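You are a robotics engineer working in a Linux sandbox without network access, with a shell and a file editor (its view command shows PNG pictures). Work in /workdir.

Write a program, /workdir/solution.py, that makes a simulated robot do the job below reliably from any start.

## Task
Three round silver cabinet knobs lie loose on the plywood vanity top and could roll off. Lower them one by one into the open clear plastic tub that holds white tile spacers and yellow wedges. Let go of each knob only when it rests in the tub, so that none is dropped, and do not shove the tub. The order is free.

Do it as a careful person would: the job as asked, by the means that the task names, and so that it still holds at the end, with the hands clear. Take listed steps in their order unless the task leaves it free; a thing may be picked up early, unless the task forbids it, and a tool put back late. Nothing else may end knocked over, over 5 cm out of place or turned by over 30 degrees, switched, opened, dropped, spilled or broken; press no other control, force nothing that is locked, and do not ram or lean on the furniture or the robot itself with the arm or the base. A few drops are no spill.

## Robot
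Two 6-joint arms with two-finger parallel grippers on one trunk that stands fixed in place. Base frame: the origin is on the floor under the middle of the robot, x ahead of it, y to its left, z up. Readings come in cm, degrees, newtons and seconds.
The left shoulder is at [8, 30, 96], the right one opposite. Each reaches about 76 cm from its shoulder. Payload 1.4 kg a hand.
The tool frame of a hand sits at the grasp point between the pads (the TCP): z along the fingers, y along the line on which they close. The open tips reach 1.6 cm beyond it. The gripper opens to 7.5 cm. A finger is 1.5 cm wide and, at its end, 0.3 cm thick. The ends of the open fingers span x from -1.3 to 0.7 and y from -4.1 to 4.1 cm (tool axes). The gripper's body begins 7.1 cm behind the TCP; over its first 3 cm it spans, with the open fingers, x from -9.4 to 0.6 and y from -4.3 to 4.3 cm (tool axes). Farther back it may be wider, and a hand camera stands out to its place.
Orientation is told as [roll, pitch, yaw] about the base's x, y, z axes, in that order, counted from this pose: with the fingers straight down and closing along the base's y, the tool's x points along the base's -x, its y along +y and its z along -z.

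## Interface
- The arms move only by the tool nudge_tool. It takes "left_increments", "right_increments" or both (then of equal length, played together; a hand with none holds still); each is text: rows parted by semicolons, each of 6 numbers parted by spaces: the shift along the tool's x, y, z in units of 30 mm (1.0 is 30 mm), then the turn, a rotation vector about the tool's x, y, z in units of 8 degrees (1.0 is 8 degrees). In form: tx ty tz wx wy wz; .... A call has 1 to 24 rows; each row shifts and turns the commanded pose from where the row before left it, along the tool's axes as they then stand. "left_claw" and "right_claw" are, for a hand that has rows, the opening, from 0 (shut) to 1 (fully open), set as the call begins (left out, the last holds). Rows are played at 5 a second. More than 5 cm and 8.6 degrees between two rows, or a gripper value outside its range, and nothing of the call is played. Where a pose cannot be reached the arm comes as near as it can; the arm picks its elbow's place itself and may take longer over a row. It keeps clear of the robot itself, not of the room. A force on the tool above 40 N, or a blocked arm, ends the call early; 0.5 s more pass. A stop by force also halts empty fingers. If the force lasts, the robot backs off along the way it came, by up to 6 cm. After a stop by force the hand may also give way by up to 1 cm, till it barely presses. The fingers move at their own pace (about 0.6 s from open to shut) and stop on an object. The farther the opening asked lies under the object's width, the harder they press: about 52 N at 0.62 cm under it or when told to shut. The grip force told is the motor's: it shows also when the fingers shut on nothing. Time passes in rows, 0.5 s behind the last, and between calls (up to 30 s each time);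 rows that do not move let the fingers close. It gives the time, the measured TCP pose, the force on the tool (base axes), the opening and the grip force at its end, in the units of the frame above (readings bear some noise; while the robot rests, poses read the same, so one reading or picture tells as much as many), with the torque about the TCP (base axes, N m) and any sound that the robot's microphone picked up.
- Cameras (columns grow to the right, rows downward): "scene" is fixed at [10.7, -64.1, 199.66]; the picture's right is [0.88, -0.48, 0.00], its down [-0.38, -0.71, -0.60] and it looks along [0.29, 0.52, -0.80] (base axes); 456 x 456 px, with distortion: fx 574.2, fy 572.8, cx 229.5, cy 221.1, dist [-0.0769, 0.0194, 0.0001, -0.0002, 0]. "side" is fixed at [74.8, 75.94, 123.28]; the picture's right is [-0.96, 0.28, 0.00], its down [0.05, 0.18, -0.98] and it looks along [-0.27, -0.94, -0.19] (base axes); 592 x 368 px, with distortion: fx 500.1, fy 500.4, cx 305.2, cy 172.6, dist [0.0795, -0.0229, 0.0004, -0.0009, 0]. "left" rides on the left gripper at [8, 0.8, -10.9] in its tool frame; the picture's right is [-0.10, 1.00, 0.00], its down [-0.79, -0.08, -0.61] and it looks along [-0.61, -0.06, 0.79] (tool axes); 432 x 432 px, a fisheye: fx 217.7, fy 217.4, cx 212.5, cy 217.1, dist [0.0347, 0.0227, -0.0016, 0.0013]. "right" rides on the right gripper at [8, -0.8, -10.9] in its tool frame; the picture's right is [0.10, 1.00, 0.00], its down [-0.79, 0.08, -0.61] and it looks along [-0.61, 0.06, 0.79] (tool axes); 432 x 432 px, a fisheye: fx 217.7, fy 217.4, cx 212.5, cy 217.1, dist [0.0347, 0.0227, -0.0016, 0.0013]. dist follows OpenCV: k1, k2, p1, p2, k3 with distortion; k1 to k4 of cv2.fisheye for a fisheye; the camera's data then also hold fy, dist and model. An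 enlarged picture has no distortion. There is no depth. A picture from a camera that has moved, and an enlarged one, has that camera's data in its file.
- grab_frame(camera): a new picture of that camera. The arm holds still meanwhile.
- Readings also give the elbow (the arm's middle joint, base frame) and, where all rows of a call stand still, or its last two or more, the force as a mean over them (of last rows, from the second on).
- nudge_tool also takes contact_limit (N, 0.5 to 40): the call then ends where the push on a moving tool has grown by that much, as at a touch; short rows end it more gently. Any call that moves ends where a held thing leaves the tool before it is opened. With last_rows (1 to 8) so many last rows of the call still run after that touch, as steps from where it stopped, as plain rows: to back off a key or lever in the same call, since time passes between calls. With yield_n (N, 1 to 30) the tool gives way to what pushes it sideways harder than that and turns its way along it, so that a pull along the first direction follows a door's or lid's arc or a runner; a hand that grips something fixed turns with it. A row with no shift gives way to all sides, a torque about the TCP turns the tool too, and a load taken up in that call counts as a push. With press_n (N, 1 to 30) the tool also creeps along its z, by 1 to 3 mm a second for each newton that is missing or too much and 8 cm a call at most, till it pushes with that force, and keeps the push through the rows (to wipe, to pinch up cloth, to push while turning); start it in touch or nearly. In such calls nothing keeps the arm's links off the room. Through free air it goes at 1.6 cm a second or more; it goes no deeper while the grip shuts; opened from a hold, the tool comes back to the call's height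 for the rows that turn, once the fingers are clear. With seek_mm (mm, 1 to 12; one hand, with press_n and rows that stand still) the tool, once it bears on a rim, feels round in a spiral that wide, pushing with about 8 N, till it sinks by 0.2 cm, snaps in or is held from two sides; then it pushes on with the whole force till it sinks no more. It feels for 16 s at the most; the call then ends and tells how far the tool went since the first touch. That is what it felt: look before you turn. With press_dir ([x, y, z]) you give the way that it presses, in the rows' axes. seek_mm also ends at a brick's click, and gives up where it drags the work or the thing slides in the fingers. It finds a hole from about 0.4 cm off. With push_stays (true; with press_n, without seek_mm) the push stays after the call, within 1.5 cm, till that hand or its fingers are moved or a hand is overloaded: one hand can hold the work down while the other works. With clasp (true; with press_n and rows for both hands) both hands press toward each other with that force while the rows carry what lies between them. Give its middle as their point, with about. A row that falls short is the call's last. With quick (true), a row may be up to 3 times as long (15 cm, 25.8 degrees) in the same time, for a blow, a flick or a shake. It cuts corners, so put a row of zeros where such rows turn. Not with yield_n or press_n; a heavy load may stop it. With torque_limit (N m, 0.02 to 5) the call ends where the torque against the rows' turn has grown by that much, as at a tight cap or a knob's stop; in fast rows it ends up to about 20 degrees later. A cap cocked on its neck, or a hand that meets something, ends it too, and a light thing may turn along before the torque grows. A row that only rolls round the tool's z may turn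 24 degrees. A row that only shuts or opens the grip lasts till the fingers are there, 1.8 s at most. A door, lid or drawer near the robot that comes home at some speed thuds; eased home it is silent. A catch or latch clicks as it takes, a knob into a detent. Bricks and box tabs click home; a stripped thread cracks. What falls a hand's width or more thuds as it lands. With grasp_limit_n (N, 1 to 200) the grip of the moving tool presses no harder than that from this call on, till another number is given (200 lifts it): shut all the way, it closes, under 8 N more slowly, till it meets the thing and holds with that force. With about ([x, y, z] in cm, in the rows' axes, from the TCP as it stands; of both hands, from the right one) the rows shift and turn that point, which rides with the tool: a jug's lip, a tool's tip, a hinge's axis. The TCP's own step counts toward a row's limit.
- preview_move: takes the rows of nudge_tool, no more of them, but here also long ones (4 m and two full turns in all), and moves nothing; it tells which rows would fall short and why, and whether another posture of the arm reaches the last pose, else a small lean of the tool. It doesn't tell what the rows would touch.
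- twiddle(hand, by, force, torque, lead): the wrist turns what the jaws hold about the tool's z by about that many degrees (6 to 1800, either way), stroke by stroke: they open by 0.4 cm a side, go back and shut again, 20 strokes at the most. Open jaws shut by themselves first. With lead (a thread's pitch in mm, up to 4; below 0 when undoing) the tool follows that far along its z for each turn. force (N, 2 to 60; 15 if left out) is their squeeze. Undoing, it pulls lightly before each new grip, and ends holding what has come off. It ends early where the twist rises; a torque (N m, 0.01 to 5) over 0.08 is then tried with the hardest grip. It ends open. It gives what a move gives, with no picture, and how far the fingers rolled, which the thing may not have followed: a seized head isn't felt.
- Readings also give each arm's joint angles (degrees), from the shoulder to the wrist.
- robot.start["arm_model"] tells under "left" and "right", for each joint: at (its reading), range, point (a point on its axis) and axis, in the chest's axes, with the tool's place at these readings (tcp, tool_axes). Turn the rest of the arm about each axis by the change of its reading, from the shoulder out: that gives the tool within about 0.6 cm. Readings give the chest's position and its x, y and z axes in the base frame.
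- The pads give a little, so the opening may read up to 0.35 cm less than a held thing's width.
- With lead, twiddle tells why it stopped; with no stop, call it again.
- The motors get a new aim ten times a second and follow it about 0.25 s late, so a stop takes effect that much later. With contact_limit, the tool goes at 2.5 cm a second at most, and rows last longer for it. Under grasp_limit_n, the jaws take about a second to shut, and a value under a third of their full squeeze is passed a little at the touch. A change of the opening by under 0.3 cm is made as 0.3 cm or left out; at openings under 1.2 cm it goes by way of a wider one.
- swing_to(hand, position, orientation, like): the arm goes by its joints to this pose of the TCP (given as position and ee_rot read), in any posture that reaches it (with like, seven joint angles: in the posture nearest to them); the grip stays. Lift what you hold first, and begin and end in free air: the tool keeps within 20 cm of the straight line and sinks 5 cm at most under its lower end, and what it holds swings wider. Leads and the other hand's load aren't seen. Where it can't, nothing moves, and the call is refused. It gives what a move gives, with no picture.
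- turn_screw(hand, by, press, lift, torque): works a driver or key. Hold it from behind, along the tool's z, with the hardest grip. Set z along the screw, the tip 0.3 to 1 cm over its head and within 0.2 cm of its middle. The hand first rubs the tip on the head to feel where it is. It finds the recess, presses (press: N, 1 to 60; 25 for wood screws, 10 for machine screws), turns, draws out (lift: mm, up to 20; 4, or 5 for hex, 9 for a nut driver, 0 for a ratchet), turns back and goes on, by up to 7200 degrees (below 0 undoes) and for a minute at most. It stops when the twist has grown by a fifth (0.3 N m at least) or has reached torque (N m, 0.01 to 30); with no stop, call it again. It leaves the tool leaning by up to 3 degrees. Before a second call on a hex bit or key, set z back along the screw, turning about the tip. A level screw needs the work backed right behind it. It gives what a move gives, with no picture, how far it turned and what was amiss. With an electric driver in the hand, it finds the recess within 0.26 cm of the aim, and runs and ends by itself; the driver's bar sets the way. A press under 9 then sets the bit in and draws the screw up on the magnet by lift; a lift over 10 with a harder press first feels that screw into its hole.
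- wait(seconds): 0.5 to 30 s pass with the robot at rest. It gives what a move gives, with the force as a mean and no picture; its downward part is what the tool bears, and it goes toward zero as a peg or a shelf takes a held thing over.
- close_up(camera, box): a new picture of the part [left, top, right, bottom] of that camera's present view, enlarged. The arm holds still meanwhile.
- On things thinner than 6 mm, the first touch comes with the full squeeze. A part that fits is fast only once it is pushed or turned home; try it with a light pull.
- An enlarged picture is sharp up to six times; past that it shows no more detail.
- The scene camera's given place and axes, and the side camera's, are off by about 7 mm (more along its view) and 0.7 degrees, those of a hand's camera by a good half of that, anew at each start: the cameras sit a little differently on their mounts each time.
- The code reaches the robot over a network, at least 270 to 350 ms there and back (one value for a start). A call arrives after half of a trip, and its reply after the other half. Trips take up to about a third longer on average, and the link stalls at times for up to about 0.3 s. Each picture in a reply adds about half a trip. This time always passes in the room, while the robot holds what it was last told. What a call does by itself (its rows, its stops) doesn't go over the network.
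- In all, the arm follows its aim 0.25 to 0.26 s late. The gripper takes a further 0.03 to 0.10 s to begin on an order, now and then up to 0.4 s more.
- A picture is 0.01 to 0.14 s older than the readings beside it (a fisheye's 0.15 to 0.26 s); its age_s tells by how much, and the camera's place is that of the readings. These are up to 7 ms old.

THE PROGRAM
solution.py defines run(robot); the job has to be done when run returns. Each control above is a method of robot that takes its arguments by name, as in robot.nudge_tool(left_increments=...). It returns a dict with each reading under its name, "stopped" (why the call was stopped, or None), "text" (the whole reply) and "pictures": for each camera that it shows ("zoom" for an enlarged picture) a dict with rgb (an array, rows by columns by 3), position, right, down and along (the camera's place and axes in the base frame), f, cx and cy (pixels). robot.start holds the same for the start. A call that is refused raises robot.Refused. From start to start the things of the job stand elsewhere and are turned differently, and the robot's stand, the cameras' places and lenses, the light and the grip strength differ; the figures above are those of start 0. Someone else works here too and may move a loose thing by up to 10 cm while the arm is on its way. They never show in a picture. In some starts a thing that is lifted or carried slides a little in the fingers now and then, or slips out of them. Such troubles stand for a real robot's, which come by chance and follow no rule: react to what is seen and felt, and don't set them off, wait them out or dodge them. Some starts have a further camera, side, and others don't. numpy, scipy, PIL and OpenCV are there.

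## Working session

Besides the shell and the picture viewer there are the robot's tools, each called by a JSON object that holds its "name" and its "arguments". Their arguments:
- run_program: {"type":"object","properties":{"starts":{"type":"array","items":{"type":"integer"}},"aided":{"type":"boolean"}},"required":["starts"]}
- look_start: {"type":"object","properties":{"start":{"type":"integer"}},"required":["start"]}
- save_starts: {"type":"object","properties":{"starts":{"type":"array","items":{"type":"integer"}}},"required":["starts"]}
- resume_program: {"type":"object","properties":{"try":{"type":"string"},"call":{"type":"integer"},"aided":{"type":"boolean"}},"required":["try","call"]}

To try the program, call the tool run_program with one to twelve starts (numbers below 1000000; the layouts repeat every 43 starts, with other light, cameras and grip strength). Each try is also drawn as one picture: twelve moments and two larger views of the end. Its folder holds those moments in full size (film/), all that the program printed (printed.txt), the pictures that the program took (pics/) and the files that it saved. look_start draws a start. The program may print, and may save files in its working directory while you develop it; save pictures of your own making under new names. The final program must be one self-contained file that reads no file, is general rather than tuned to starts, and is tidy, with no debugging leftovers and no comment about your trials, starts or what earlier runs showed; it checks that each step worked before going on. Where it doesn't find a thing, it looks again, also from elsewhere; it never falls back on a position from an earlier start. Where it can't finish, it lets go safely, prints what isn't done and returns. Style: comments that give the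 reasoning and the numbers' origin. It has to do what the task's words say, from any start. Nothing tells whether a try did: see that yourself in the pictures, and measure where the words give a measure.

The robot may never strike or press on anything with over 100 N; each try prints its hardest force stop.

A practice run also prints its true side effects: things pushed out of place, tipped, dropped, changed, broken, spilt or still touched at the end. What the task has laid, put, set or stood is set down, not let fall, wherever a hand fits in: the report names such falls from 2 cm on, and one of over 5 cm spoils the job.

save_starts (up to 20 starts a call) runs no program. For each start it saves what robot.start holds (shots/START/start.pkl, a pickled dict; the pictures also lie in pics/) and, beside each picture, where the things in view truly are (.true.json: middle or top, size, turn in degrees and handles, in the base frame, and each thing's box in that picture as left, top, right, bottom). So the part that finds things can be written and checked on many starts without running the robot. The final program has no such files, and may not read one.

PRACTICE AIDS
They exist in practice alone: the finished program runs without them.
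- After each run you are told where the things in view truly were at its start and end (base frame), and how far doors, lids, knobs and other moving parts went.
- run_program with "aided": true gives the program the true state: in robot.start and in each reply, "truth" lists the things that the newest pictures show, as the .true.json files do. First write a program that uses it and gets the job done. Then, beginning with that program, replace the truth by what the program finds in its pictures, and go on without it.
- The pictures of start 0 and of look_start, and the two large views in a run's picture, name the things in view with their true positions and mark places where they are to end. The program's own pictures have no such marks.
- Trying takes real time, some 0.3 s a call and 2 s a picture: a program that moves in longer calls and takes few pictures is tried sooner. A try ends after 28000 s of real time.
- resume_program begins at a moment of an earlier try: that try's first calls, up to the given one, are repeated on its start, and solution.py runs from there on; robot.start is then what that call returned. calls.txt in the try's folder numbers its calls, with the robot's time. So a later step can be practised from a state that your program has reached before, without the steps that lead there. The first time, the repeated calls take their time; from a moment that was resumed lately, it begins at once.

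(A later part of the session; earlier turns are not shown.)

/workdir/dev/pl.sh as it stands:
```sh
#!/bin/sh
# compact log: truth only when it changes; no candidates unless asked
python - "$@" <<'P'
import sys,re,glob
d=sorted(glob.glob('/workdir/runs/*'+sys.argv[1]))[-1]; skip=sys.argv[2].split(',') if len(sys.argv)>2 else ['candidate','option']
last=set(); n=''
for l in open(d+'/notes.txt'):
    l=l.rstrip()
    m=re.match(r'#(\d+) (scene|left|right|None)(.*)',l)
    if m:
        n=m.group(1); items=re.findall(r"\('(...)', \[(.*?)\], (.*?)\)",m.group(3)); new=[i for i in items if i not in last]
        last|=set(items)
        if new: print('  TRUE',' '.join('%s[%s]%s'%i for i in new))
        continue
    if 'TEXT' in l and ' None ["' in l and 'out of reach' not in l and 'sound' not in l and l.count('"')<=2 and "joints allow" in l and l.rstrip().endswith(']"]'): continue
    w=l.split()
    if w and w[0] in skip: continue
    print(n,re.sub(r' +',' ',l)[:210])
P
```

View /workdir/v/a.png

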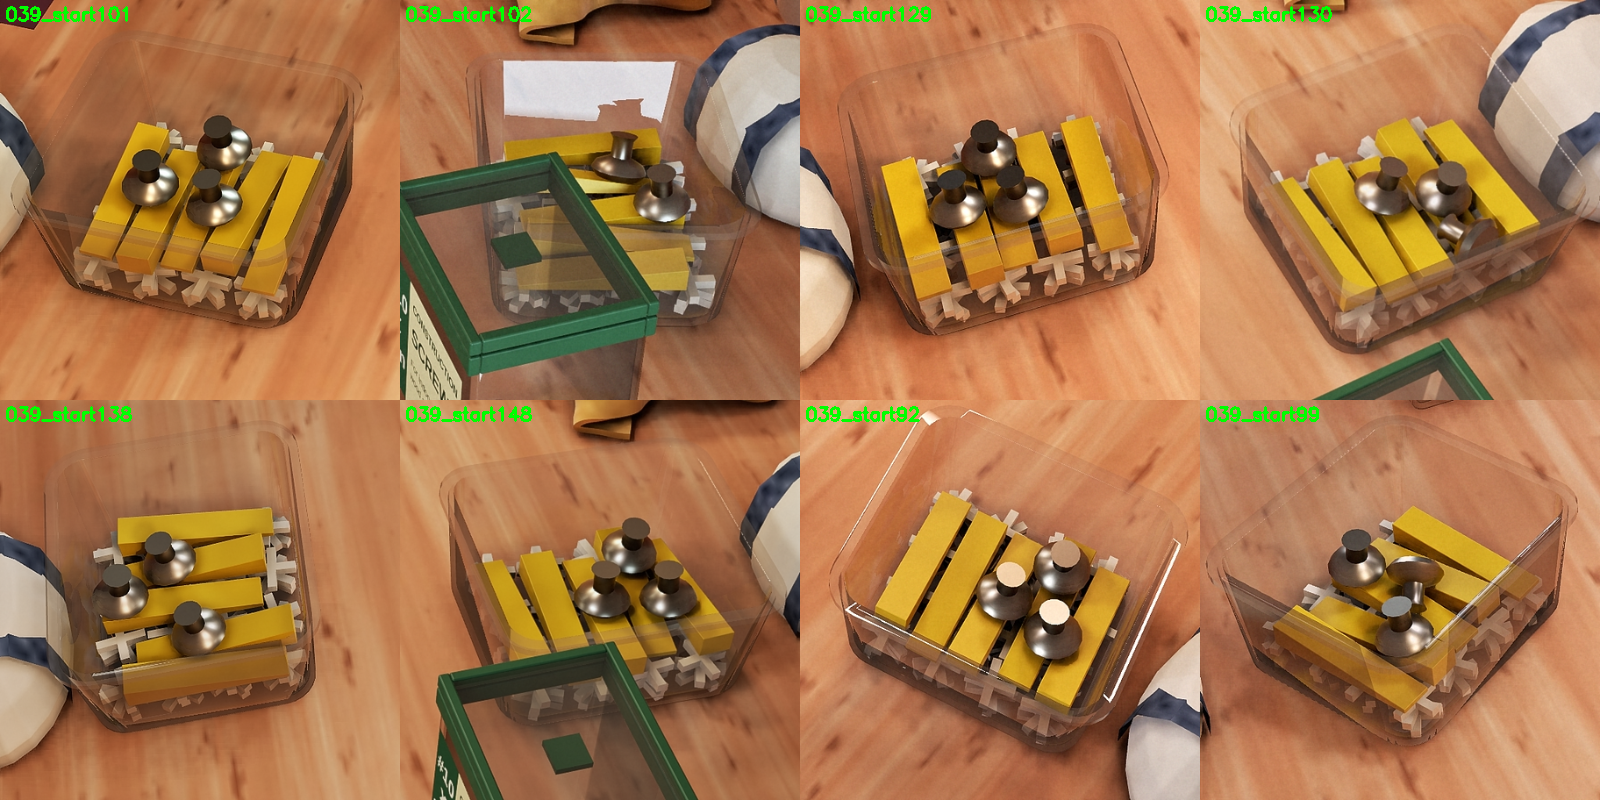

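```bash
cd /workdir/dev; ./pl.sh 039_start138 candidate,box,rim,shut,via | cut -c1-170 | head -230
```

```text
  TRUE cab[59.9, 15.5, 90.8]0 cle[63.0, -2.4, 93.5]-2.0 cab[49.8, -15.5, 90.8]0 cab[41.1, 3.1, 90.8]0
1  mount left True [ 0.38 -0.21 -0.25]
5  mount right True [-0.35 -0.19 0.63]
11  tub scene <[62.21 -0.36 89.6 ] yaw-1 ax[ 0. -0.]> 0.69
14  ways <[ 49.3 -13.34 89.6 ] yaw0 ax[0. 0.]> [('left', None, 0.6), ('right', None, -1.76)]
14  ways <[59.12 17.1 89.6 ] yaw0 ax[0. 0.]> [('left', None, 1.53), ('right', None, -inf)]
14  ways <[40.62 4.8 89.6 ] yaw0 ax[0. 0.]> [('left', None, 1.53), ('right', None, 1.62)]
14  task <[ 49.3 -13.34 89.6 ] yaw0 ax[0. 0.]> left None [ 3.75 -0. 3.03] 0 67.26
14  task <[59.12 17.1 89.6 ] yaw0 ax[0. 0.]> left None [0. 1.6 2.9] 0 63.18
14  task <[40.62 4.8 89.6 ] yaw0 ax[0. 0.]> right None [ 0.75 -2.4 2.88] 0 63.07
14  pick left <[ 49.31 -13.37 89.6 ] h-83 t47.5> 1.14
  TRUE cab[41.9, -4.7, 90.9]0
18  sight left <[ 49.37 -15.79 89.9 ] yaw-0 ax[1.1 1.9]> 0.53 <[ 47.34 -11.48 96.03] h-78 t51.9>
19 >> Setback: the knob may have been moved.
25  tub scene <[62.21 -0.36 89.6 ] yaw-1 ax[ 0. -0.]> 0.69
25  stayed 74.25 0.00
28  ways <[ 49.31 -13.34 89.6 ] yaw0 ax[0. 0.]> [('left', None, 0.6), ('right', None, -1.76)]
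28  ways <[59.12 17.1 89.6 ] yaw-0 ax[ 0. -0.]> [('left', None, 1.53), ('right', None, -inf)]
28  ways <[41.48 -2.88 89.6 ] yaw0 ax[0. 0.]> [('left', None, 1.53), ('right', None, 1.62)]
28  task <[ 49.31 -13.34 89.6 ] yaw0 ax[0. 0.]> left None [ 3.75 -0. 3.03] 1 67.26
28  task <[59.12 17.1 89.6 ] yaw-0 ax[ 0. -0.]> left None [0. 1.6 2.9] 0 63.18
28  task <[41.48 -2.88 89.6 ] yaw0 ax[0. 0.]> right None [ 0.75 -2.4 2.88] 0 63.07
28  pick left <[59.05 17.11 89.6 ] h-14 t40.0> 2.50
28  pick left <[59.05 17.11 89.6 ] h-14 t40.0> 2.50
31  sight left <[60. 15.15 89.48] yaw-0 ax[0.6 1.1]> 0.48 <[59.31 17.09 95.86] h-13 t46.6>
32 >> Setback: the knob may have been moved.
37  tub scene <[62.21 -0.36 89.6 ] yaw-1 ax[ 0. -0.]> 0.69
37  stayed 74.38 0.00
40  ways <[ 49.31 -13.34 89.6 ] yaw0 ax[0. 0.]> [('left', None, 0.6), ('right', None, -1.76)]
40  ways <[59.12 17.1 89.6 ] yaw0 ax[0. 0.]> [('left', None, 1.53), ('right', None, -inf)]
40  ways <[41.48 -2.88 89.6 ] yaw0 ax[0. 0.]> [('left', None, 1.53), ('right', None, 1.62)]
40  task <[ 49.31 -13.34 89.6 ] yaw0 ax[0. 0.]> left None [ 3.75 -0. 3.03] 1 67.26
40  task <[59.12 17.1 89.6 ] yaw0 ax[0. 0.]> left None [0. 1.6 2.9] 1 63.18
40  task <[41.48 -2.88 89.6 ] yaw0 ax[0. 0.]> right None [ 0.75 -2.4 2.88] 0 63.07
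40  pick right <[41.43 -2.92 89.6 ] h37 t40.0> 2.50
40  pick right <[41.43 -2.92 89.6 ] h37 t40.0> 2.50
45  sight right <[42.44 -3.73 90.59] yaw0 ax[-4.8 1.5]> 0.53 <[41.57 -2.84 95.54] h38 t47.8>
45  learnt [-0.62 0.75 -0.92] [-2.21 2.35 2.43]
46  sight right <[41.49 -2.88 89.62] yaw0 ax[-1.5 -0. ]> 0.58 <[40.96 -2.09 94.62] h41 t45.6>
46  pick right <[41.33 -2.93 89.6 ] h37 t40.0> 2.50
52  sight right <[41.33 -2.92 89.72] yaw0 ax[-0.3 -0.1]> 0.59 <[41.53 -2.77 92.89] h37 t44.5>
54  sight right <[41.25 -2.91 89.51] yaw0 ax[0.2 0.2]> 0.59 <[41.41 -2.74 91.78] h38 t43.0>
57  sight right <[41.33 -2.84 89.52] yaw0 ax[-0.1 -0.4]> 0.49 <[41.22 -2.94 89.67] h37 t40.3>
  TRUE cab[41.8, -4.7, 92.2]2
62  held [-0.26 0. -0.11] 0.14 0.40 2.94
62  ways <[ 49.31 -13.34 89.6 ] yaw0 ax[0. 0.]> [('left', None, 0.6), ('right', None, -inf)]
62  ways <[59.12 17.1 89.6 ] yaw0 ax[0. 0.]> [('left', None, 1.21), ('right', None, -inf)]
62  drop [ 0.75 -2.4 2.88] <[62.89 -2.78 92.82] h-2 t49.0> <[ 62.81 -2.83 100.74] h1 t55.4> 0.49
  TRUE cab[55.2, -4.7, 101.7]16
66  held [-0.24 0.01 -0.12] 0.55 0.37 2.94
67  tub sight <[61.69 -0.41 89.79] yaw1 ax[ 1.3 -1.1]> 0.57 <[62.21 -0.36 89.6 ] yaw-1 ax[ 0. -0.]> <[ 54.46 -3.27 100.85] h1 t55.4> 1.50
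67  learnt [-0.3 0.97 -1.16] [-2.22 2.48 2.21]
67  ways <[ 49.31 -13.34 89.6 ] yaw0 ax[0. 0.]> [('left', None, 0.6), ('right', None, -inf)]
67  ways <[59.12 17.1 89.6 ] yaw0 ax[0. 0.]> [('left', None, 1.19), ('right', None, -inf)]
67  drop [ 0.75 -2.4 2.88] <[63.01 -2.75 92.8 ] h-2 t47.5> <[ 62.93 -2.8 100.72] h1 t53.9> 0.63
  TRUE cab[63.1, -4.3, 102.0]13
69  tub sight <[62.5 -0.82 89.7 ] yaw2 ax[-0.4 -0.2]> 0.61 <[62.21 -0.36 89.6 ] yaw1 ax[0. 0.]> <[ 62.89 -2.69 101.02] h1 t54.3> 0.82
69  learnt [-0.53 1.47 -1.25] [-2.1 2.79 2.06]
69  drop [ 0.75 -2.4 2.88] <[63.02 -2.75 92.8 ] h-2 t47.5> <[ 62.93 -2.8 100.72] h1 t53.9> 0.67
  TRUE cab[63.4, -5.0, 99.6]11
72  tub sight <[62.15 -0.36 89.56] yaw2 ax[ 0.2 -0. ]> 0.63 <[62.21 -0.36 89.6 ] yaw2 ax[0. 0.]> <[62.93 -2.87 98.59] h0 t52.0> 0.00
72  learnt [-0.5 1.47 -1.21] [-2.08 2.61 2.03]
  TRUE cab[63.5, -5.1, 97.2]9
74  tub sight <[62.2 -0.32 89.52] yaw2 ax[ 0.3 -0.3]> 0.63 <[62.21 -0.36 89.6 ] yaw2 ax[0. 0.]> <[63.01 -2.95 96.11] h-1 t50.2> 0.00
74  learnt [-0.52 1.46 -1.12] [-1.94 2.39 1.85]
75  held [-0.17 0.02 -0.14] 1.29 0.31 2.88
75  lower [63. -2.96 96.19] [ 0.08 0.05 -0.46] 3.30 0.00
75  lower [62.94 -3.02 95.06] [ 0.15 0.11 -0.33] 2.20 -0.03
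75  lower [62.96 -2.95 94.19] [ 0.12 0.04 -0.19] 1.34 0.00
75  lower [62.97 -2.94 93.58] [ 0.1 0.03 -0.02] 0.73 0.01
75  lower [62.89 -3.09 93.08] [0.18 0.17 0.23] 0.25 -0.06
75  lower [62.95 -2.99 93.26] [ 0.11 0.07 -0.15] 0.43 0.00
75  lower [63.03 -2.92 92.77] [ 0.03 -0. 0.14] -0.06 0.08
75  lower [63.06 -2.92 92.72] [-0.01 -0.01 -0.01] -0.11 0.11
  TRUE cab[64.1, -4.8, 93.5]7
87  stowed <[63.13 -2.91 92.54] yaw-39 ax[-7.4 1.3]> <[63.31 -2.67 92.36] yaw-0 ax[5.5 0.3]> 0.54
88  look 0
93  tub scene <[62.21 -0.47 89.6 ] yaw-2 ax[ 0. -0.]> 0.67
93  stayed 64.31 0.00
95  ways <[ 49.31 -13.34 89.6 ] yaw0 ax[0. 0.]> [('left', None, 0.01), ('right', None, -inf), ('left', 0, -inf), ('right', 0, -inf)]
95  ways <[59.12 17.1 89.6 ] yaw0 ax[0. 0.]> [('left', None, 0.15), ('right', None, -inf), ('left', 6, 0.06), ('right', 0, -inf)]
95  task <[ 49.31 -13.34 89.6 ] yaw0 ax[0. 0.]> left None [ 3.75 -0. 3.03] 1 67.16
95  task <[59.12 17.1 89.6 ] yaw0 ax[0. 0.]> left None [0. 1.6 2.9] 1 63.10
95  pick left <[ 49.31 -13.37 89.6 ] h-83 t47.5> 1.14
100  sight left <[ 48.77 -15.04 89.86] yaw-0 ax[1.3 1.9]> 0.56 <[ 47.26 -11.64 96.05] h-79 t51.9>
100  learnt [-0.2 2.29 -0.2 ] [-0.71 1.32 1.07]
100  pick left <[ 49.31 -13.37 89.6 ] h-83 t47.5> 1.14
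102  sight left <[ 49.26 -13.26 89.73] yaw0 ax[0.3 0.4]> 0.57 <[ 49.73 -13.34 96.31] h-78 t52.1>
102  learnt [-0.18 2.17 -0.34] [-0.86 1.64 1.31]
103  sight left <[ 49.3 -13.35 89.59] yaw0 ax[0. 0.1]> 0.58 <[ 49.74 -13.46 96.18] h-78 t51.8>
103  pick left <[ 49.31 -13.38 89.6 ] h-83 t47.5> 1.14
106  sight left <[ 49.35 -13.38 89.61] yaw0 ax[ 0.1 -0.1]> 0.55 <[ 49.46 -13.51 93.39] h-80 t49.9>
109  sight left <[ 49.43 -13.37 89.66] yaw0 ax[-0.2 0.1]> 0.50 <[ 49.4 -13.48 91.02] h-81 t48.3>
112  sight left <[ 49.47 -13.35 89.57] yaw0 ax[-0.1 0. ]> 0.52 <[ 49.35 -13.43 89.74] h-82 t47.3>
114  sight left <[ 49.5 -13.3 89.68] yaw0 ax[-0.1 0.1]> 0.47 <[ 49.42 -13.38 90.32] h-82 t47.7>
121  sight left <[ 49.48 -13.34 89.53] yaw0 ax[-0.1 -0. ]> 0.50 <[ 49.22 -13.21 89.7 ] h-83 t47.7>
  TRUE cab[49.2, -15.1, 91.0]0
125  held [-0.36 0. 0.05] 0.63 0.37 2.85
125  ways <[59.12 17.1 89.6 ] yaw0 ax[0. 0.]> [('left', None, 0.26), ('right', None, -inf), ('left', 6, 0.06), ('right', 0, -inf)]
125  drop [0. 1.6 2.9] <[61.9 1.22 92.69] h2 t49.0> <[ 61.82 1.27 100.59] h-2 t55.3> -0.18
  TRUE cab[53.5, -0.7, 101.3]9
130  held [-0.25 0.01 -0.15] 0.39 0.37 2.85
131  tub sight <[62.34 -0.33 89.03] yaw-2 ax[3.2 1.1]> 0.64 <[62.21 -0.36 89.6 ] yaw2 ax[0. 0.]> <[53.7 1.51 99.93] h-1 t54.6> 1.50
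131  learnt [-0.78 1.98 -0.17] [-0.97 -0.68 1.87]
131  ways <[59.12 17.1 89.6 ] yaw0 ax[0. 0.]> [('left', None, -0.11), ('right', None, -inf), ('left', 5, 0.01), ('right', 0, -inf)]
131  drop [ 3.75 -0. 3.03] <[66.12 -0.49 93.11] h2 t64.0> <[ 66.02 -0.43 100.88] h-0 t69.6> -0.39
  TRUE cab[66.1, -2.6, 102.7]22
135  tub sight <[62.34 -0.27 89.56] yaw-2 ax[-0.5 0.5]> 0.60 <[62.21 -0.36 89.6 ] yaw-2 ax[ 0. -0.]> <[ 66.01 -0.49 101.57] h-0 t70.1> 1.39
135  learnt [-0.84 1.8 -0.16] [-1.15 -0.32 2.24]
135  drop [ 3.75 -0. 3.03] <[66.1 -0.49 93.08] h2 t62.5> <[ 66.01 -0.42 100.84] h-0 t68.2> -0.33
  TRUE cab[66.4, -2.4, 99.3]18
138  tub sight <[62.36 -0.48 89.54] yaw-2 ax[ 0.3 -0.2]> 0.65 <[62.21 -0.36 89.6 ] yaw-2 ax[ 0. -0.]> <[66.09 -0.53 98.12] h0 t66.0> 0.00
138  learnt [-1.03 1.94 -0.08] [-1.08 -0.58 2.13]
  TRUE cab[66.6, -2.5, 97.5]16
140  tub sight <[62.25 -0.29 89.57] yaw-2 ax[ 0.1 -0.2]> 0.68 <[62.21 -0.36 89.6 ] yaw-2 ax[ 0. -0.]> <[66.16 -0.41 96.41] h1 t65.0> 0.00
140  learnt [-1.07 1.89 -0.05] [-1.01 -0.62 1.98]
141  held [-0.29 0.02 -0.07] 0.32 0.26 2.85
141  lower [66.12 -0.45 96.44] [ 0.1 0.08 -0.61] 3.31 0.00
141  lower [66.12 -0.38 94.87] [ 0.09 0.01 -0.04] 1.76 0.00
141  lower [66.15 -0.35 94.86] [ 0.05 -0.01 -0.62] 1.75 0.04
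141  lower [66.18 -0.38 94.32] [ 0. 0.02 -0.66] 1.22 0.07
141  lower [66.37 -0.56 93.75] [-0.2 0.22 -0.5 ] 0.64 0.25
141  lower [66.43 -0.53 93.64] [-0.27 0.19 -0.61] 0.53 0.29
141 >> Setback: the knob did not come to rest on the wedges.
  TRUE cab[50.4, -15.4, 95.3]3 cab[64.2, -4.8, 93.4]7
153  tub scene <[62.2 -0.47 89.6 ] yaw-2 ax[ 0. -0.]> 0.58
153  stayed 62.81 0.00
153  ways <[59.12 17.1 89.6 ] yaw0 ax[0. 0.]> [('left', None, -0.33), ('right', None, -inf), ('left', 6, 0.01), ('right', 0, -inf)]
153  drop [0. 1.6 2.9] <[62.13 1.24 92.66] h-8 t49.0> <[ 62.06 1.28 100.57] h-10 t55.9> -0.74
  TRUE cab[55.1, 1.1, 102.1]8
159  held [-0.28 0. -0.06] 0.62 0.41 2.85
160  tub sight <[61.82 -0.66 89.66] yaw-2 ax[ 0.4 -0.1]> 0.65 <[62.21 -0.36 89.6 ] yaw-2 ax[ 0. -0.]> <[ 54.19 2.74 100.93] h-11 t56.1> 1.50
160  learnt [-0.74 2.22 -0.16] [-0.95 -0.97 1.94]
160  ways <[59.12 17.1 89.6 ] yaw0 ax[0. 0.]> [('left', None, -0.3), ('right', None, -inf), ('left', 5, 0.01), ('right', 0, -inf)]
160  drop [0. 1.6 2.9] <[62.13 1.25 92.67] h-8 t49.0> <[ 62.06 1.29 100.57] h-10 t55.9> -0.72
  TRUE cab[62.3, -1.1, 102.2]8
162  tub sight <[62.52 -0.01 89.54] yaw-2 ax[-0.1 -0.1]> 0.55 <[62.21 -0.36 89.6 ] yaw-2 ax[ 0. -0.]> <[ 61.85 1.21 101. ] h-11 t56.2> 0.78
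162  learnt [-1.04 1.88 -0.11] [-0.92 -0.88 1.88]
162  drop [0. 1.6 2.9] <[62.12 1.25 92.67] h-8 t49.0> <[ 62.05 1.29 100.57] h-10 t55.9> -0.76
  TRUE cab[62.9, -0.7, 98.5]4
166  tub sight <[62.11 -0.41 89.59] yaw-2 ax[ 0. -0.1]> 0.68 <[62.21 -0.36 89.6 ] yaw-2 ax[ 0. -0.]> <[62.04 1.31 97.39] h-10 t53.0> 0.00
166  learnt [-0.94 1.94 -0.1 ] [-0.88 -0.91 1.83]
  TRUE cab[62.9, -0.7, 97.4]3
168  tub sight <[62.17 -0.39 89.52] yaw-2 ax[0.1 0. ]> 0.67 <[62.21 -0.36 89.6 ] yaw-2 ax[ 0. -0.]> <[62.11 1.33 96.23] h-9 t52.2> 0.00
168  learnt [-0.91 1.97 -0.03] [-0.9 -0.96 1.86]
169  held [-0.27 0.01 -0.09] 0.39 0.39 2.85
169  lower [62.14 1.36 96.31] [ 0.2 -0.05 -0.77] 3.57 0.00
169  lower [62.18 1.4 94.87] [ 0.15 -0.09 -0.33] 2.16 0.02
169  lower [62.13 1.44 93.9 ] [ 0.19 -0.11 -0.08] 1.21 0.00
169  lower [62.18 1.41 93.69] [ 0.12 -0.08 -0.28] 1.01 0.05
169  lower [62.22 1.41 93.35] [ 0.06 -0.07 -0.28] 0.67 0.09
169  lower [62.23 1.44 93.26] [ 0.05 -0.1 -0.41] 0.59 0.09
169  lower [62.21 1.45 92.96] [ 0.06 -0.1 -0.31] 0.29 0.06
169  lower [62.25 1.42 92.99] [ 0.01 -0.07 -0.54] 0.32 0.09
169  lower [62.15 1.4 92.66] [ 0.09 -0.04 -0.41] 0.00 0.00
169  lower [62.49 1.23 92.58] [-0.25 0.13 -0.53] -0.09 0.36
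  TRUE cab[63.3, -0.7, 93.6]6
183  stowed <[62.61 1.22 92.44] yaw74 ax[-1.5 1.1]> <[62.53 1.1 92.45] yaw-0 ax[1.7 5.5]> 0.63
184  look 0
189  tub scene <[62.2 -0.46 89.6 ] yaw-2 ax[ 0. -0.]> 0.54
189  stayed 53.06 0.00
190  ways <[59.12 17.11 89.6 ] yaw0 ax[0. 0.]> [('left', None, -0.39), ('right', None, -inf), ('left', 5, 0.01), ('right', 0, -inf)]
190  task <[59.12 17.11 89.6 ] yaw0 ax[0. 0.]> left 5 [ 3.75 -0. 3.03] 1 67.27
190  pick left <[59.07 17.16 89.6 ] h-45 t40.0> 2.50
190  pick left <[59.07 17.16 89.6 ] h-45 t40.0> 2.50
194  sight left <[59.12 17.2 89.44] yaw0 ax[-1.6 0.8]> 0.59 <[59.56 17.26 96.22] h-40 t46.3>
194  learnt [-0.76 1.8 0.12] [-0.54 0.44 1.61]
195  sight left <[59.12 17.11 89.59] yaw0 ax[-0.3 0.1]> 0.60 <[59.72 17.09 96.36] h-40 t44.8>
195  pick left <[59.04 17.18 89.6 ] h-45 t40.0> 2.50
197  sight left <[59.08 17.22 89.66] yaw0 ax[0. 0.]> 0.61 <[59.24 17.06 93.48] h-42 t43.3>
199  sight left <[59.1 17.39 89.59] yaw0 ax[-0. 0.1]> 0.59 <[59.06 17.15 91.49] h-44 t41.6>
203  sight left <[59.22 17.37 89.57] yaw0 ax[-0.1 0.3]> 0.57 <[58.98 17.4 89.74] h-45 t40.2>
  TRUE cab[58.2, 13.6, 90.8]0
211  sight left <[57.4 15.12 89.68] yaw0 ax[-0.1 -0. ]> 0.46 <[56.36 14.93 89.89] h-43 t40.6>
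  TRUE cab[58.2, 13.6, 90.9]0
215  sight left <[57.41 15.47 89.56] yaw0 ax[ 0.2 -0.1]> 0.54 <[57.27 15.02 90.82] h-44 t41.1>
220  sight left <[57.48 15.34 89.56] yaw0 ax[0.2 0.3]> 0.50 <[57.32 15.56 89.74] h-45 t40.2>
  TRUE cab[56.5, 11.9, 90.8]0
228  sight left <[55.69 13.35 89.69] yaw0 ax[-0.2 -0.2]> 0.44 <[54.74 13.11 89.91] h-43 t40.7>
  TRUE cab[56.4, 11.7, 90.9]0
232  sight left <[55.62 13.61 89.56] yaw0 ax[ 0. -0.1]> 0.51 <[55.59 13.26 90.96] h-44 t41.4>
236  sight left <[55.69 13.46 89.6 ] yaw0 ax[-0.2 0.3]> 0.50 <[55.55 13.68 89.81] h-44 t40.3>
  TRUE cab[54.6, 10.1, 90.9]0
243  sight left <[53.78 11.61 89.67] yaw0 ax[-0. -0.1]> 0.49 <[52.89 11.31 89.87] h-45 t39.7>
249  sight left <[53.85 11.88 89.53] yaw0 ax[ 0.1 -0. ]> 0.53 <[53.67 11.73 90.35] h-44 t40.8>
253  sight left <[53.88 11.83 89.57] yaw0 ax[0.2 0.2]> 0.46 <[53.68 11.99 89.72] h-45 t40.0>
  TRUE cab[52.8, 8.0, 90.8]0
261  sight left <[51.98 9.55 89.67] yaw0 ax[-0. -0.]> 0.46 <[51.07 9.27 89.86] h-44 t40.6>
  TRUE cab[52.7, 8.0, 90.9]0
267  sight left <[52.04 9.78 89.57] yaw0 ax[0.4 0.1]> 0.52 <[51.89 9.64 90.07] h-44 t40.5>
271  sight left <[52. 9.7 89.58] yaw0 ax[-0.1 -0. ]> 0.51 <[51.94 9.78 89.76] h-45 t40.2>
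  TRUE cab[51.0, 6.3, 90.8]0
278  sight left <[50.22 7.78 89.7 ] yaw0 ax[-0.2 -0. ]> 0.45 <[49.46 7.34 89.86] h-45 t40.2>
  TRUE cab[51.0, 6.3, 90.9]0
285  tub scene <[62.2 -0.46 89.6 ] yaw-2 ax[ 0. -0.]> 0.54
285  stayed 52.69 0.00
286  ways <[50.42 7.96 89.6 ] yaw0 ax[0. 0.]> [('left', None, -0.21), ('right', None, 0.25), ('left', 1, 0.05), ('right', 1, -0.46)]
286  task <[50.42 7.96 89.6 ] yaw0 ax[0. 0.]> right None [ 3.75 -0. 3.03] 0 66.83
286  pick right <[50.35 7.96 89.6 ] h3 t40.0> 2.31
286  pick right <[50.35 7.96 89.6 ] h3 t40.0> 2.31
290  sight right <[49.83 8.92 89.48] yaw-0 ax[-0.2 -0.8]> 0.60 <[50.71 8.15 96.18] h8 t45.3>
290  learnt [ 0.09 0.58 -1. ] [-1.5 2.6 1.41]
291  sight right <[50.49 7.99 89.55] yaw0 ax[-0.2 -0.3]> 0.58 <[51.32 7.28 96.3 ] h8 t45.1>
291  pick right <[50.4 7.95 89.6 ] h3 t40.0> 2.31
293  sight right <[50.62 8.11 89.48] yaw0 ax[-0.3 -0.5]> 0.60 <[50.57 7.99 93.35] h6 t42.8>
295  sight right <[50.58 8.1 89.68] yaw0 ax[-0.2 -0. ]> 0.59 <[50.61 8.27 91.17] h4 t41.1>
298  sight right <[50.65 8.09 89.53] yaw0 ax[-0.1 -0.2]> 0.52 <[50.49 8.04 89.67] h3 t40.1>
  TRUE cab[51.2, 6.6, 93.4]3
303  held [-0.26 0.02 -0.13] 0.76 0.39 2.82
303  drop [ 3.75 -0. 3.03] <[65.98 -0.49 92.99] h18 t50.5> <[ 65.89 -0.54 100.75] h19 t57.3> 0.35
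  TRUE cab[58.0, -4.3, 101.2]16
308  held [-0.25 0. -0.15] 0.42 0.37 2.82
309  tub sight <[62.77 -1.72 90.28] yaw-1 ax[0.2 3.4]> 0.65 <[62.21 -0.36 89.6 ] yaw-2 ax[ 0. -0.]> <[ 58.18 -3.01 100.68] h18 t56.8> 1.50
309  learnt [-0.5 1.45 -1.61] [-2.27 2.18 3.03]
309  drop [ 3.75 -0. 3.03] <[66.04 -0.38 93.05] h18 t53.5> <[ 65.95 -0.43 100.81] h19 t60.3> 0.32
  TRUE cab[66.3, -2.5, 102.3]19
312  tub sight <[62.26 -0.87 89.63] yaw0 ax[-0.7 0.7]> 0.45 <[62.21 -0.36 89.6 ] yaw-1 ax[ 0. -0.]> <[ 65.94 -0.32 101.1 ] h19 t60.5> 0.86
312  learnt [-0.44 1.85 -1.67] [-2.61 2.55 3.67]
312  drop [ 3.75 -0. 3.03] <[66.03 -0.33 93.01] h18 t52.0> <[ 65.93 -0.38 100.78] h19 t58.8> 0.33
  TRUE cab[66.2, -3.0, 99.0]14
315  tub sight <[62.51 -0.25 89.38] yaw-2 ax[-0.4 -0. ]> 0.53 <[62.21 -0.36 89.6 ] yaw0 ax[0. 0.]> <[66.03 -0.48 97.66] h19 t55.9> 0.00
315  learnt [-0.7 1.75 -1.47] [-2.65 2.83 3.71]
  TRUE cab[66.6, -3.0, 97.2]13
317  tub sight <[62.1 -0.17 89.53] yaw-1 ax[ 0.1 -0.3]> 0.56 <[62.21 -0.36 89.6 ] yaw-2 ax[ 0. -0.]> <[66.03 -0.32 96.02] h18 t54.6> 0.00
317  learnt [-0.59 1.58 -1.4 ] [-2.51 2.85 3.5 ]
318  held [-0.25 0.01 -0.14] 0.22 0.35 2.82
318  lower [66.14 -0.49 96.1 ] [ 0.21 -0.19 -0.28] 3.03 0.00
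318  lower [66. -0.62 94.53] [ 0.36 -0.06 0.29] 1.50 -0.09
318  lower [66.1 -0.63 94.42] [ 0.26 -0.04 -0.1 ] 1.39 0.00
318  lower [66.22 -0.6 93.95] [ 0.14 -0.07 -0.09] 0.93 0.08
```

```bash
cd /workdir && cat mk.sh && ./mk.sh final && wc -l solution.py && awk 'length>120' solution.py | head && grep -n "note(\|truth\|open(\|pickle" solution.py | head; python -m pyflakes solution.py 2>&1 | head
```

```text
#!/bin/sh
cd /workdir/src
if [ "$1" = final ]; then cat [a-e]_*.py | grep -v '^ *note('; else cat [a-e]_*.py z_dev.py; fi > ../solution.py
python -m pyflakes ../solution.py 2>/dev/null; python -c "import ast;ast.parse(open('/workdir/solution.py').read())"; wc -l ../solution.py
1657 ../solution.py
1657 solution.py
840:    def open(self, width):
1444:        arm.open(PICK_OPENING)
1523:            arm.open(PICK_OPENING)
1557:        arm.open(PICK_OPENING)
1642:        arm.open(RELEASE_OPENING)
python3.13: No module named pyflakes
```

```bash
cd /workdir && sed -n 1,420p solution.py
```

```text
"""Lower three loose cabinet knobs, one by one, into the tub of tile spacers and wedges.

The scene camera says roughly where the knobs, the tub and the tall screw box are. A planner picks
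the arm, the grip and the spot in the tub that leave the most room. The hand's own camera then
guides the fingers, because it sits on the hand and so shares the arm's errors. A knob is let go
only after the wrist has felt it touch down on the wedges, at the height where they lie.

Units: cm and degrees, in the robot's base frame.
"""

import copy
import itertools
import math
from collections import namedtuple

import cv2
import numpy as np
from scipy.ndimage import maximum_filter
from scipy.sparse.csgraph import dijkstra
from scipy.spatial.transform import Rotation

UP = np.array([0.0, 0.0, 1.0])
SQUARE = np.eye(3)  # a frame's own axes
DOWN = np.diag([-1.0, 1.0, -1.0])  # the tool's axes at ee_rot = 0
TIP = np.array([0.7, 0.0, 1.6])  # from the TCP to between the fingers' lowest corners: a hand's pose is told there
WIDEST = 7.5  # the gripper's full opening

KNOB_COUNT = 3
TOP = 89.6  # height of the vanity; the hand camera corrects the arm's idea of it at every knob
WORK_AREA = ((30.0, 80.0), (-45.0, 55.0))  # x and y of the part of the top that the arms can reach

# The things' measured shapes. A knob is a turned part: (radius, height) from its face to its stem.
KNOB_PROFILE = np.array([(1.35, 0), (1.58, 0.4), (1.38, 0.8), (0.595, 1.2), (0.595, 2.2), (0.79, 2.5)])
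KNOB_MIDDLE = np.array([0.0, 0.0, 0.9])
KNOB_RIM = np.array([0.0, 0.0, 0.4])  # the middle of its widest ring
KNOB_WAIST = np.array([0.0, 0.0, 1.25])  # halfway between its flat ends
KNOB_WIDTH = 3.16
KNOB_SLANTS = (0, 110.6, 180)  # of its axis when it rests on its face, on its side and on its stem
KNOB_RADIUS = 1.65  # of a ball about its middle that stands in for it as an obstacle
TUB_HALF = np.array([6.5, 7.25])  # inside the rim; x runs along the wedges
TUB_HEIGHT = 7.8
TUB_WALL = 0.25
TUB_LIP = 0.8  # width of the lip, wall included
TUB_DRAFT = 0.08  # the walls lean out by so much per cm
TUB_CORNER = 1.7  # radius
SPACER_TOP = 1.9  # the wedges lie on the spacers, this high over the vanity
WEDGE_HALF = np.array([4.5, 0.95])
WEDGE_ENDS = (0.25, 1.4)  # thickness at the thin and at the thick end
WEDGES = ((-0.45, -4.82, 0), (0.37, -2.4, 178), (0.0, 0.0, -2), (-0.37, 2.4, 180), (-0.25, 4.8, 1))  # x, y, turn
BOX_HALF = np.array([5.2, 4.3])  # the screw box's green lid
BOX_HEIGHT = 17.6


# ---------------------------------------------------------------------------------------- geometry


def unit(v):
    return v / np.linalg.norm(v, axis=-1, keepdims=True)


def dot(a, b):
    return np.sum(a * b, axis=-1)


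def turned(order, *angles):
    """Rotation matrices for turns about the named moving axes; the angles may be arrays."""
    angles = np.stack(np.broadcast_arrays(*angles), axis=-1)
    rotations = Rotation.from_euler(order, angles.reshape(-1, len(order)), degrees=True)
    return rotations.as_matrix().reshape(angles.shape[:-1] + (3, 3))


def spun(rotation_vector):
    return Rotation.from_rotvec(rotation_vector).as_matrix()


def aimed(heading, tilt):
    """A hand's axes when its fingers lean from straight down by the tilt, towards the heading."""
    return turned("ZY", heading, -tilt) @ DOWN


def limited(v, length):
    return v * min(1.0, length / (np.linalg.norm(v) + 1e-9))


def bearing(v):
    return math.degrees(math.atan2(v[1], v[0]))


def combinations(*values):
    """Every combination of the values, as one flat array for each argument."""
    return [a.ravel() for a in np.meshgrid(*values, indexing="ij")]


def rounded_rectangle(xy, half, radius):
    """Signed distance from a rectangle with round corners; negative inside."""
    d = np.abs(xy) - (half - radius)
    x, y = d[..., 0], d[..., 1]
    return np.hypot(np.maximum(x, 0), np.maximum(y, 0)) + np.minimum(np.maximum(x, y), 0) - radius


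def way_out(distance, point, wanted):
    """The shortest shift that takes the point at least so far from a thing, given as its distance function."""
    here = distance(point)
    return max(wanted - here, 0) * unit(distance(point + 0.01 * SQUARE) - here)


class Pose:
    """A place and the axes there, as columns; or a whole array of them."""

    def __init__(self, at, axes):
        self.at, self.axes = np.asarray(at, float), np.asarray(axes, float)

    @staticmethod
    def standing(x, y, turn=0.0):
        return Pose([x, y, TOP], turned("Z", turn))

    @staticmethod
    def stack(poses):
        return Pose([p.at for p in poses], [p.axes for p in poses])

    def __len__(self):
        return len(self.at)

    def __getitem__(self, index):
        return Pose(self.at[index], self.axes[index])

    def __matmul__(self, other):
        return Pose(self.at + (self.axes @ other.at[..., None])[..., 0], self.axes @ other.axes)

    def inverse(self):
        return Pose(-self.at @ self.axes, self.axes.T)

    def moved(self, shift):
        return Pose(self.at + shift, self.axes)

    def turned_about(self, pivot, rotation):
        return Pose(pivot + rotation @ (self.at - pivot), rotation @ self.axes)

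    def place(self, points):
        """Own coordinates to outer ones."""
        if np.ndim(points) == 1:
            return self.at + self.axes @ points
        return self.at[..., None, :] + points @ np.swapaxes(self.axes, -1, -2)

    def local(self, points):
        """Outer coordinates to own ones."""
        return (points - self.at) @ self.axes

    def towards(self, other, share):
        turn = Rotation.from_matrix(other.axes @ np.swapaxes(self.axes, -1, -2)).as_rotvec()
        return Pose(self.at + share * (other.at - self.at), spun(share * turn) @ self.axes)

    def angle_to(self, other):
        return np.degrees(np.arccos(np.clip((np.sum(self.axes * other.axes, axis=(-2, -1)) - 1) / 2, -1, 1)))

    def line_to(self, other, step, turn_step):
        """Evenly spaced poses from this one to the other, both included."""
        count = max(np.linalg.norm(other.at - self.at) / step, self.angle_to(other) / turn_step, 1)
        return self.towards(other, np.linspace(0, 1, math.ceil(count) + 1)[:, None])


# ---------------------------------------------------------------------------------------- pictures


class View:
    """A camera at a pose, with the picture that it took there."""

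    def __init__(self, picture, pose=None):
        self.picture = picture
        self.rgb = np.asarray(picture["rgb"], np.float32)
        self.size = np.array(self.rgb.shape[1::-1])
        axes = np.transpose([picture[name] for name in ("right", "down", "along")])
        self.pose = pose or Pose(picture["position"], Rotation.from_matrix(axes).as_matrix())
        self.focal = np.array([picture["f"], picture.get("fy", picture["f"])])
        self.centre = np.array([picture["cx"], picture["cy"]])
        self.fisheye = picture.get("model") == "fisheye"
        # Only the radial terms count: the tangential ones move no pixel by a tenth of its width.
        dist = picture.get("dist")
        self.dist = [0] * 4 if dist is None else list(dist[:4]) if self.fisheye else [dist[0], dist[1], dist[4], 0]

    def stretch(self, radius):
        return np.polyval(self.dist[::-1] + [1], np.minimum(radius, 1.5) ** 2)

    def project(self, points):
        c = self.pose.local(points)
        aside = np.hypot(c[..., 0], c[..., 1]) + 1e-9
        radius = np.arctan2(aside, c[..., 2]) if self.fisheye else aside / np.maximum(c[..., 2], 1e-3)
        return self.centre + self.focal * c[..., :2] * (radius * self.stretch(radius) / aside)[..., None]

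    def rays(self, pixels):
        d = (pixels - self.centre) / self.focal
        seen = radius = np.linalg.norm(d, axis=-1) + 1e-9
        for _ in range(8):
            radius = seen / self.stretch(radius)
        angle = radius if self.fisheye else np.arctan(radius)
        ray = np.concatenate([d * (np.sin(angle) / seen)[..., None], np.cos(angle)[..., None]], axis=-1)
        return ray @ self.pose.axes.T

    def shows(self, pixels):
        inside = np.all((pixels > 2) & (pixels < self.size - 3), axis=-1)
        if self.fisheye:  # its corners are black
            inside &= np.linalg.norm(pixels - self.centre, axis=-1) < 1.12 * self.focal[0]
        return inside

    def scale(self, point):
        """Pixels per cm at that point."""
        across = 0.5 * unit(np.cross(point - self.pose.at, self.pose.axes[:, 1]))
        return float(np.linalg.norm(self.project(point + across) - self.project(point - across)))

    def tints(self):
        """Redness, warmth and light. As logarithms of ratios the first two ignore shade and exposure."""
        r, g, b = np.moveaxis(np.log(cv2.GaussianBlur(self.rgb, (0, 0), 0.6) + 10), -1, 0)
        return r - g, g - b, g

    def yellow(self, low=0.1, high=1.0):
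        # Before scaling: wood -0.15, white 0, the cloth 0.4, wedges 1.1 and about 0.5 where they shine.
        redness, warmth, _ = self.tints()
        return np.clip((warmth - 1.5 * redness - low) / (high - low), 0, 1) * np.clip((redness + 0.1) / 0.1, 0, 1)

    def green(self):
        # The lid has a redness of -0.1 to -0.35 and a warmth of 0.4; blue things have less warmth.
        redness, warmth, _ = self.tints()
        return np.clip(np.minimum(0.02 - redness, warmth - 0.05) / 0.15, 0, 1)

    def from_above(self, image, level):
        """The image laid out on a level over the work area, and which of its cells are in view."""
        pixels = self.project(np.dstack([GRID, np.full(GRID.shape[:2], level)]))
        seen = self.shows(pixels)
        return sample(image, np.where(seen[..., None], pixels, -5)), seen


CELL = 0.25
GRID = np.stack(np.meshgrid(*[np.arange(low, high, CELL) for low, high in WORK_AREA], indexing="ij"), axis=-1)


def sample(image, pixels):
    maps = pixels.astype(np.float32).reshape(-1, pixels.shape[-2], 2)
    return cv2.remap(image, maps, None, cv2.INTER_LINEAR).reshape(pixels.shape[:-1] + image.shape[2:])


def contrast(plan, stencil, turn=0.0):
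    """For each cell: the plan's mean over a stencil's inside, less its mean over the surround."""
    span = np.arange(-9, 9.01, CELL)
    xy = np.stack(np.meshgrid(span, span, indexing="ij"), axis=-1) @ turned("Z", turn)[:2, :2]
    inside, around = stencil(xy)
    kernel = inside / inside.sum() - around / around.sum()
    return cv2.filter2D(plan, -1, kernel, borderType=cv2.BORDER_CONSTANT)


def best_match(plan, stencil):
    """Where, and turned how, a stencil that is alike after half a turn fits best; and how well."""
    turns = np.arange(0, 180, 5)
    scores = np.array([contrast(plan, stencil, turn) for turn in turns])
    k, i, j = np.unravel_index(scores.argmax(), scores.shape)
    return Pose.standing(*GRID[i, j], turns[k]), scores.max()


class Edges:
    """How sharply an image changes across a given direction, softly limited to 0..1.

    With one channel the image has to fall in that direction; with more, any change counts."""

    def __init__(self, image, blur, weak):
        image = cv2.GaussianBlur(np.atleast_3d(image), (0, 0), blur)
        self.slopes = [np.atleast_3d(cv2.Sobel(image, -1, *order, scale=blur / 8)) for order in ((1, 0), (0, 1))]
        self.weak = weak

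    def across(self, pixels, normals):
        """The change across the direction, and the change along the edge."""
        gx, gy = (sample(slope, pixels) for slope in self.slopes)
        nx, ny = normals[..., :1].astype(np.float32), normals[..., 1:].astype(np.float32)
        across, along = gx * nx + gy * ny, gx * ny - gy * nx
        if across.shape[-1] == 1:
            return np.maximum(-across[..., 0], 0), np.abs(along[..., 0])
        return np.linalg.norm(across, axis=-1), np.linalg.norm(along, axis=-1)


def by_score(match):
    return match[1]


class Shape:
    """A rigid thing that is found by laying its outline on a picture's edges."""

    middle = np.zeros(3)
    weak = 1.0  # an edge of this slope counts half

    def __init__(self, view):
        self.view = view
        self.image = self.feature()

    def feature(self):
        """The image in which the thing has edges."""
        raise NotImplementedError

    def outline(self, eye):
        """Edge points seen from that eye and their tangents, in own coordinates."""
        raise NotImplementedError

    def drawn(self, pose):
        """The outline's points in the room and in the picture, and its normals in the picture."""
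        points, tangents = self.outline(pose.local(self.view.pose.at))
        pixels = self.view.project(pose.place(points))
        along = unit(self.view.project(pose.place(points + 0.02 * tangents)) - pixels)
        return pose.place(points), pixels, np.c_[-along[:, 1], along[:, 0]]

    def agreement(self, edges, pixels, normals):
        """0 to 1 for each point of an outline: whether it lies on an edge that runs its way."""
        across, along = edges.across(pixels, normals)
        return np.maximum(across - along, 0) / (across + self.weak)

    def score(self, pose):
        """The agreement in the outline's weakest directions; a straight edge or a corner lacks some."""
        _, pixels, normals = self.drawn(pose)
        edges = Edges(self.image, max(1.0, 0.05 * self.view.scale(pose.place(self.middle))), self.weak)
        sectors = (np.degrees(np.arctan2(normals[:, 1], normals[:, 0])) // 30 % 6).astype(int)
        sums = np.bincount(sectors, self.agreement(edges, pixels, normals), 6)
        return float(np.sort(sums / np.maximum(np.bincount(sectors, minlength=6), 1))[:3].mean())

    def search(self, poses, reach, ranges=(1.0,)):
        """The poses, best first, each slid across the view by up to reach and tried at several ranges."""
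        eye = self.view.pose.at
        scale = self.view.scale(poses[0].place(self.middle))
        edges = Edges(self.image, max(1.0, 0.06 * scale), self.weak)
        steps = np.arange(-reach * scale, reach * scale, max(1.0, 0.07 * scale))
        shifts = np.stack(combinations(steps, steps), axis=-1)

        def slid(pose, share):
            middle = eye + share * (pose.place(self.middle) - eye)
            trial = pose.moved(middle - pose.place(self.middle))
            _, pixels, normals = self.drawn(trial)
            scores = self.agreement(edges, pixels + shifts[:, None], normals).mean(axis=1)
            ray = self.view.rays(self.view.project(middle) + shifts[scores.argmax()])
            return trial.moved(eye + ray * np.linalg.norm(middle - eye) - middle), scores.max()

        trials = [max((slid(pose, share) for share in ranges), key=by_score) for pose in poses]
        return [pose for pose, _ in sorted(trials, key=by_score, reverse=True)]

    def fit(self, pose, reaches, shift, tilt, turn):
        """Refine the pose on edges that lie within ever shorter reach of the outline.

        shift, tilt and turn say how far the given pose may be off. Also gives the share of the
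        outline in view that ends on an edge."""
        scale = self.view.scale(pose.place(self.middle))
        # Neighbouring points share their errors, so each counts as if it were 0.15 cm off.
        prior = np.diag((0.15 * scale / np.r_[[shift] * 3, np.radians([tilt, tilt, turn])]) ** 2)
        total = np.zeros(6)
        for reach in reaches:
            span = max(1.5, reach * scale)
            edges = Edges(self.image, max(0.8, 0.025 * scale, 0.15 * span), self.weak)
            points, pixels, normals = self.drawn(pose)
            steps = np.linspace(-span, span, 25)
            slope, _ = edges.across(pixels[:, None] + steps[:, None] * normals[:, None], normals[:, None])
            peak = np.argmax(slope * np.exp(-((steps / span) ** 2)), axis=1)
            crest = (np.abs(steps - steps[peak, None]) <= max(1.0, span / 11)) * slope**4 + 1e-15
            offsets = crest @ steps / crest.sum(axis=1)
            strength = slope[np.arange(len(peak)), peak]
            strength = strength / (strength + self.weak) * self.view.shows(pixels)

            middle = pose.place(self.middle)
            motions = list(SQUARE) + [np.cross(axis, points - middle) for axis in pose.axes.T]
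            jacobian = np.transpose([dot(self.view.project(points + m / 1e3) - pixels, normals) * 1e3 for m in motions])
            step = np.zeros(6)
            for tolerance in (0.5, 0.5, 0.25, 0.25, 0.25):
                weights = strength / (1 + ((offsets - jacobian @ step) / max(0.5, tolerance * span)) ** 2)
                weighted = jacobian.T * weights
                step = np.linalg.solve(weighted @ jacobian + prior, weighted @ offsets - prior @ total)
            total += step
            pose = pose.turned_about(middle, spun(pose.axes @ step[3:])).moved(step[:3])
        on_edge = np.abs(offsets - jacobian @ step) < max(0.8, 0.5 * span)
        return pose, float(np.mean(strength * on_edge) / max(self.view.shows(pixels).mean(), 0.6))


class KnobShape(Shape):
    middle = KNOB_MIDDLE
    weak = 2.0

    def feature(self):
        # The metal mirrors its surroundings, so neither the colour nor the sign of an edge is known.
        return cv2.cvtColor(self.view.rgb / 255, cv2.COLOR_RGB2Lab) * np.float32([1, 1.5, 1.5])

    def outline(self, eye):
        sight = unit(eye - self.middle)
        profile = np.vstack([(0, 0), KNOB_PROFILE, (0, KNOB_PROFILE[-1, 1])])
        facets = np.diff(profile, axis=0)
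        facing = math.atan2(sight[1], sight[0])
        points, tangents = [], []
        for k, (radius, height) in enumerate(KNOB_PROFILE):
            angle = facing + 0.05 + np.linspace(-np.pi, np.pi, int(20 * radius) + 8, endpoint=False)
            out = np.c_[np.cos(angle), np.sin(angle), 0 * angle]
            below, above = (dz * out @ sight - dr * sight[2] > 0 for dr, dz in facets[k : k + 2])
            # Rings 2 and 4 are soft bends, which show only as part of the silhouette.
            shown = below ^ above if k in (2, 4) else below | above
            points.append(radius * out[shown] + height * UP)
            tangents.append(np.cross(UP, out[shown]))
        for start, (dr, dz) in zip(KNOB_PROFILE[1:-1], facets[2:-1]):
            cosine = dr * sight[2] / (dz * math.hypot(*sight[:2]) + 1e-9)
            if abs(cosine) < 0.95:
                count = int(math.hypot(dr, dz) / 0.18)
                radius, height = (start + np.outer((np.arange(count) + 0.5) / count, (dr, dz))).T
                for angle in facing + np.array([1, -1]) * math.acos(cosine):
                    out = np.array([math.cos(angle), math.sin(angle), 0])
                    points.append(np.outer(radius, out) + np.outer(height, UP))
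                    tangents.append(np.tile(unit(dr * out + dz * UP), (count, 1)))
        points, tangents = np.vstack(points), np.vstack(tangents)
        ray = points[:, None] + np.arange(0.1, 3.5, 0.1)[:, None] * sight
        solid = np.interp(ray[..., 2], KNOB_PROFILE[:, 1], KNOB_PROFILE[:, 0], left=0, right=0)
        clear = np.all(np.hypot(ray[..., 0], ray[..., 1]) > solid - 0.02, axis=1)
        return points[clear], tangents[clear]


class FingerShape(Shape):
    """The last 2 cm of the wide open fingers, in the hand's frame."""

    middle = np.array([-0.7, 0.0, -1.0])
    weak = 0.15

    def feature(self):
        return -np.log(self.view.rgb.max(axis=2) + 12)
```

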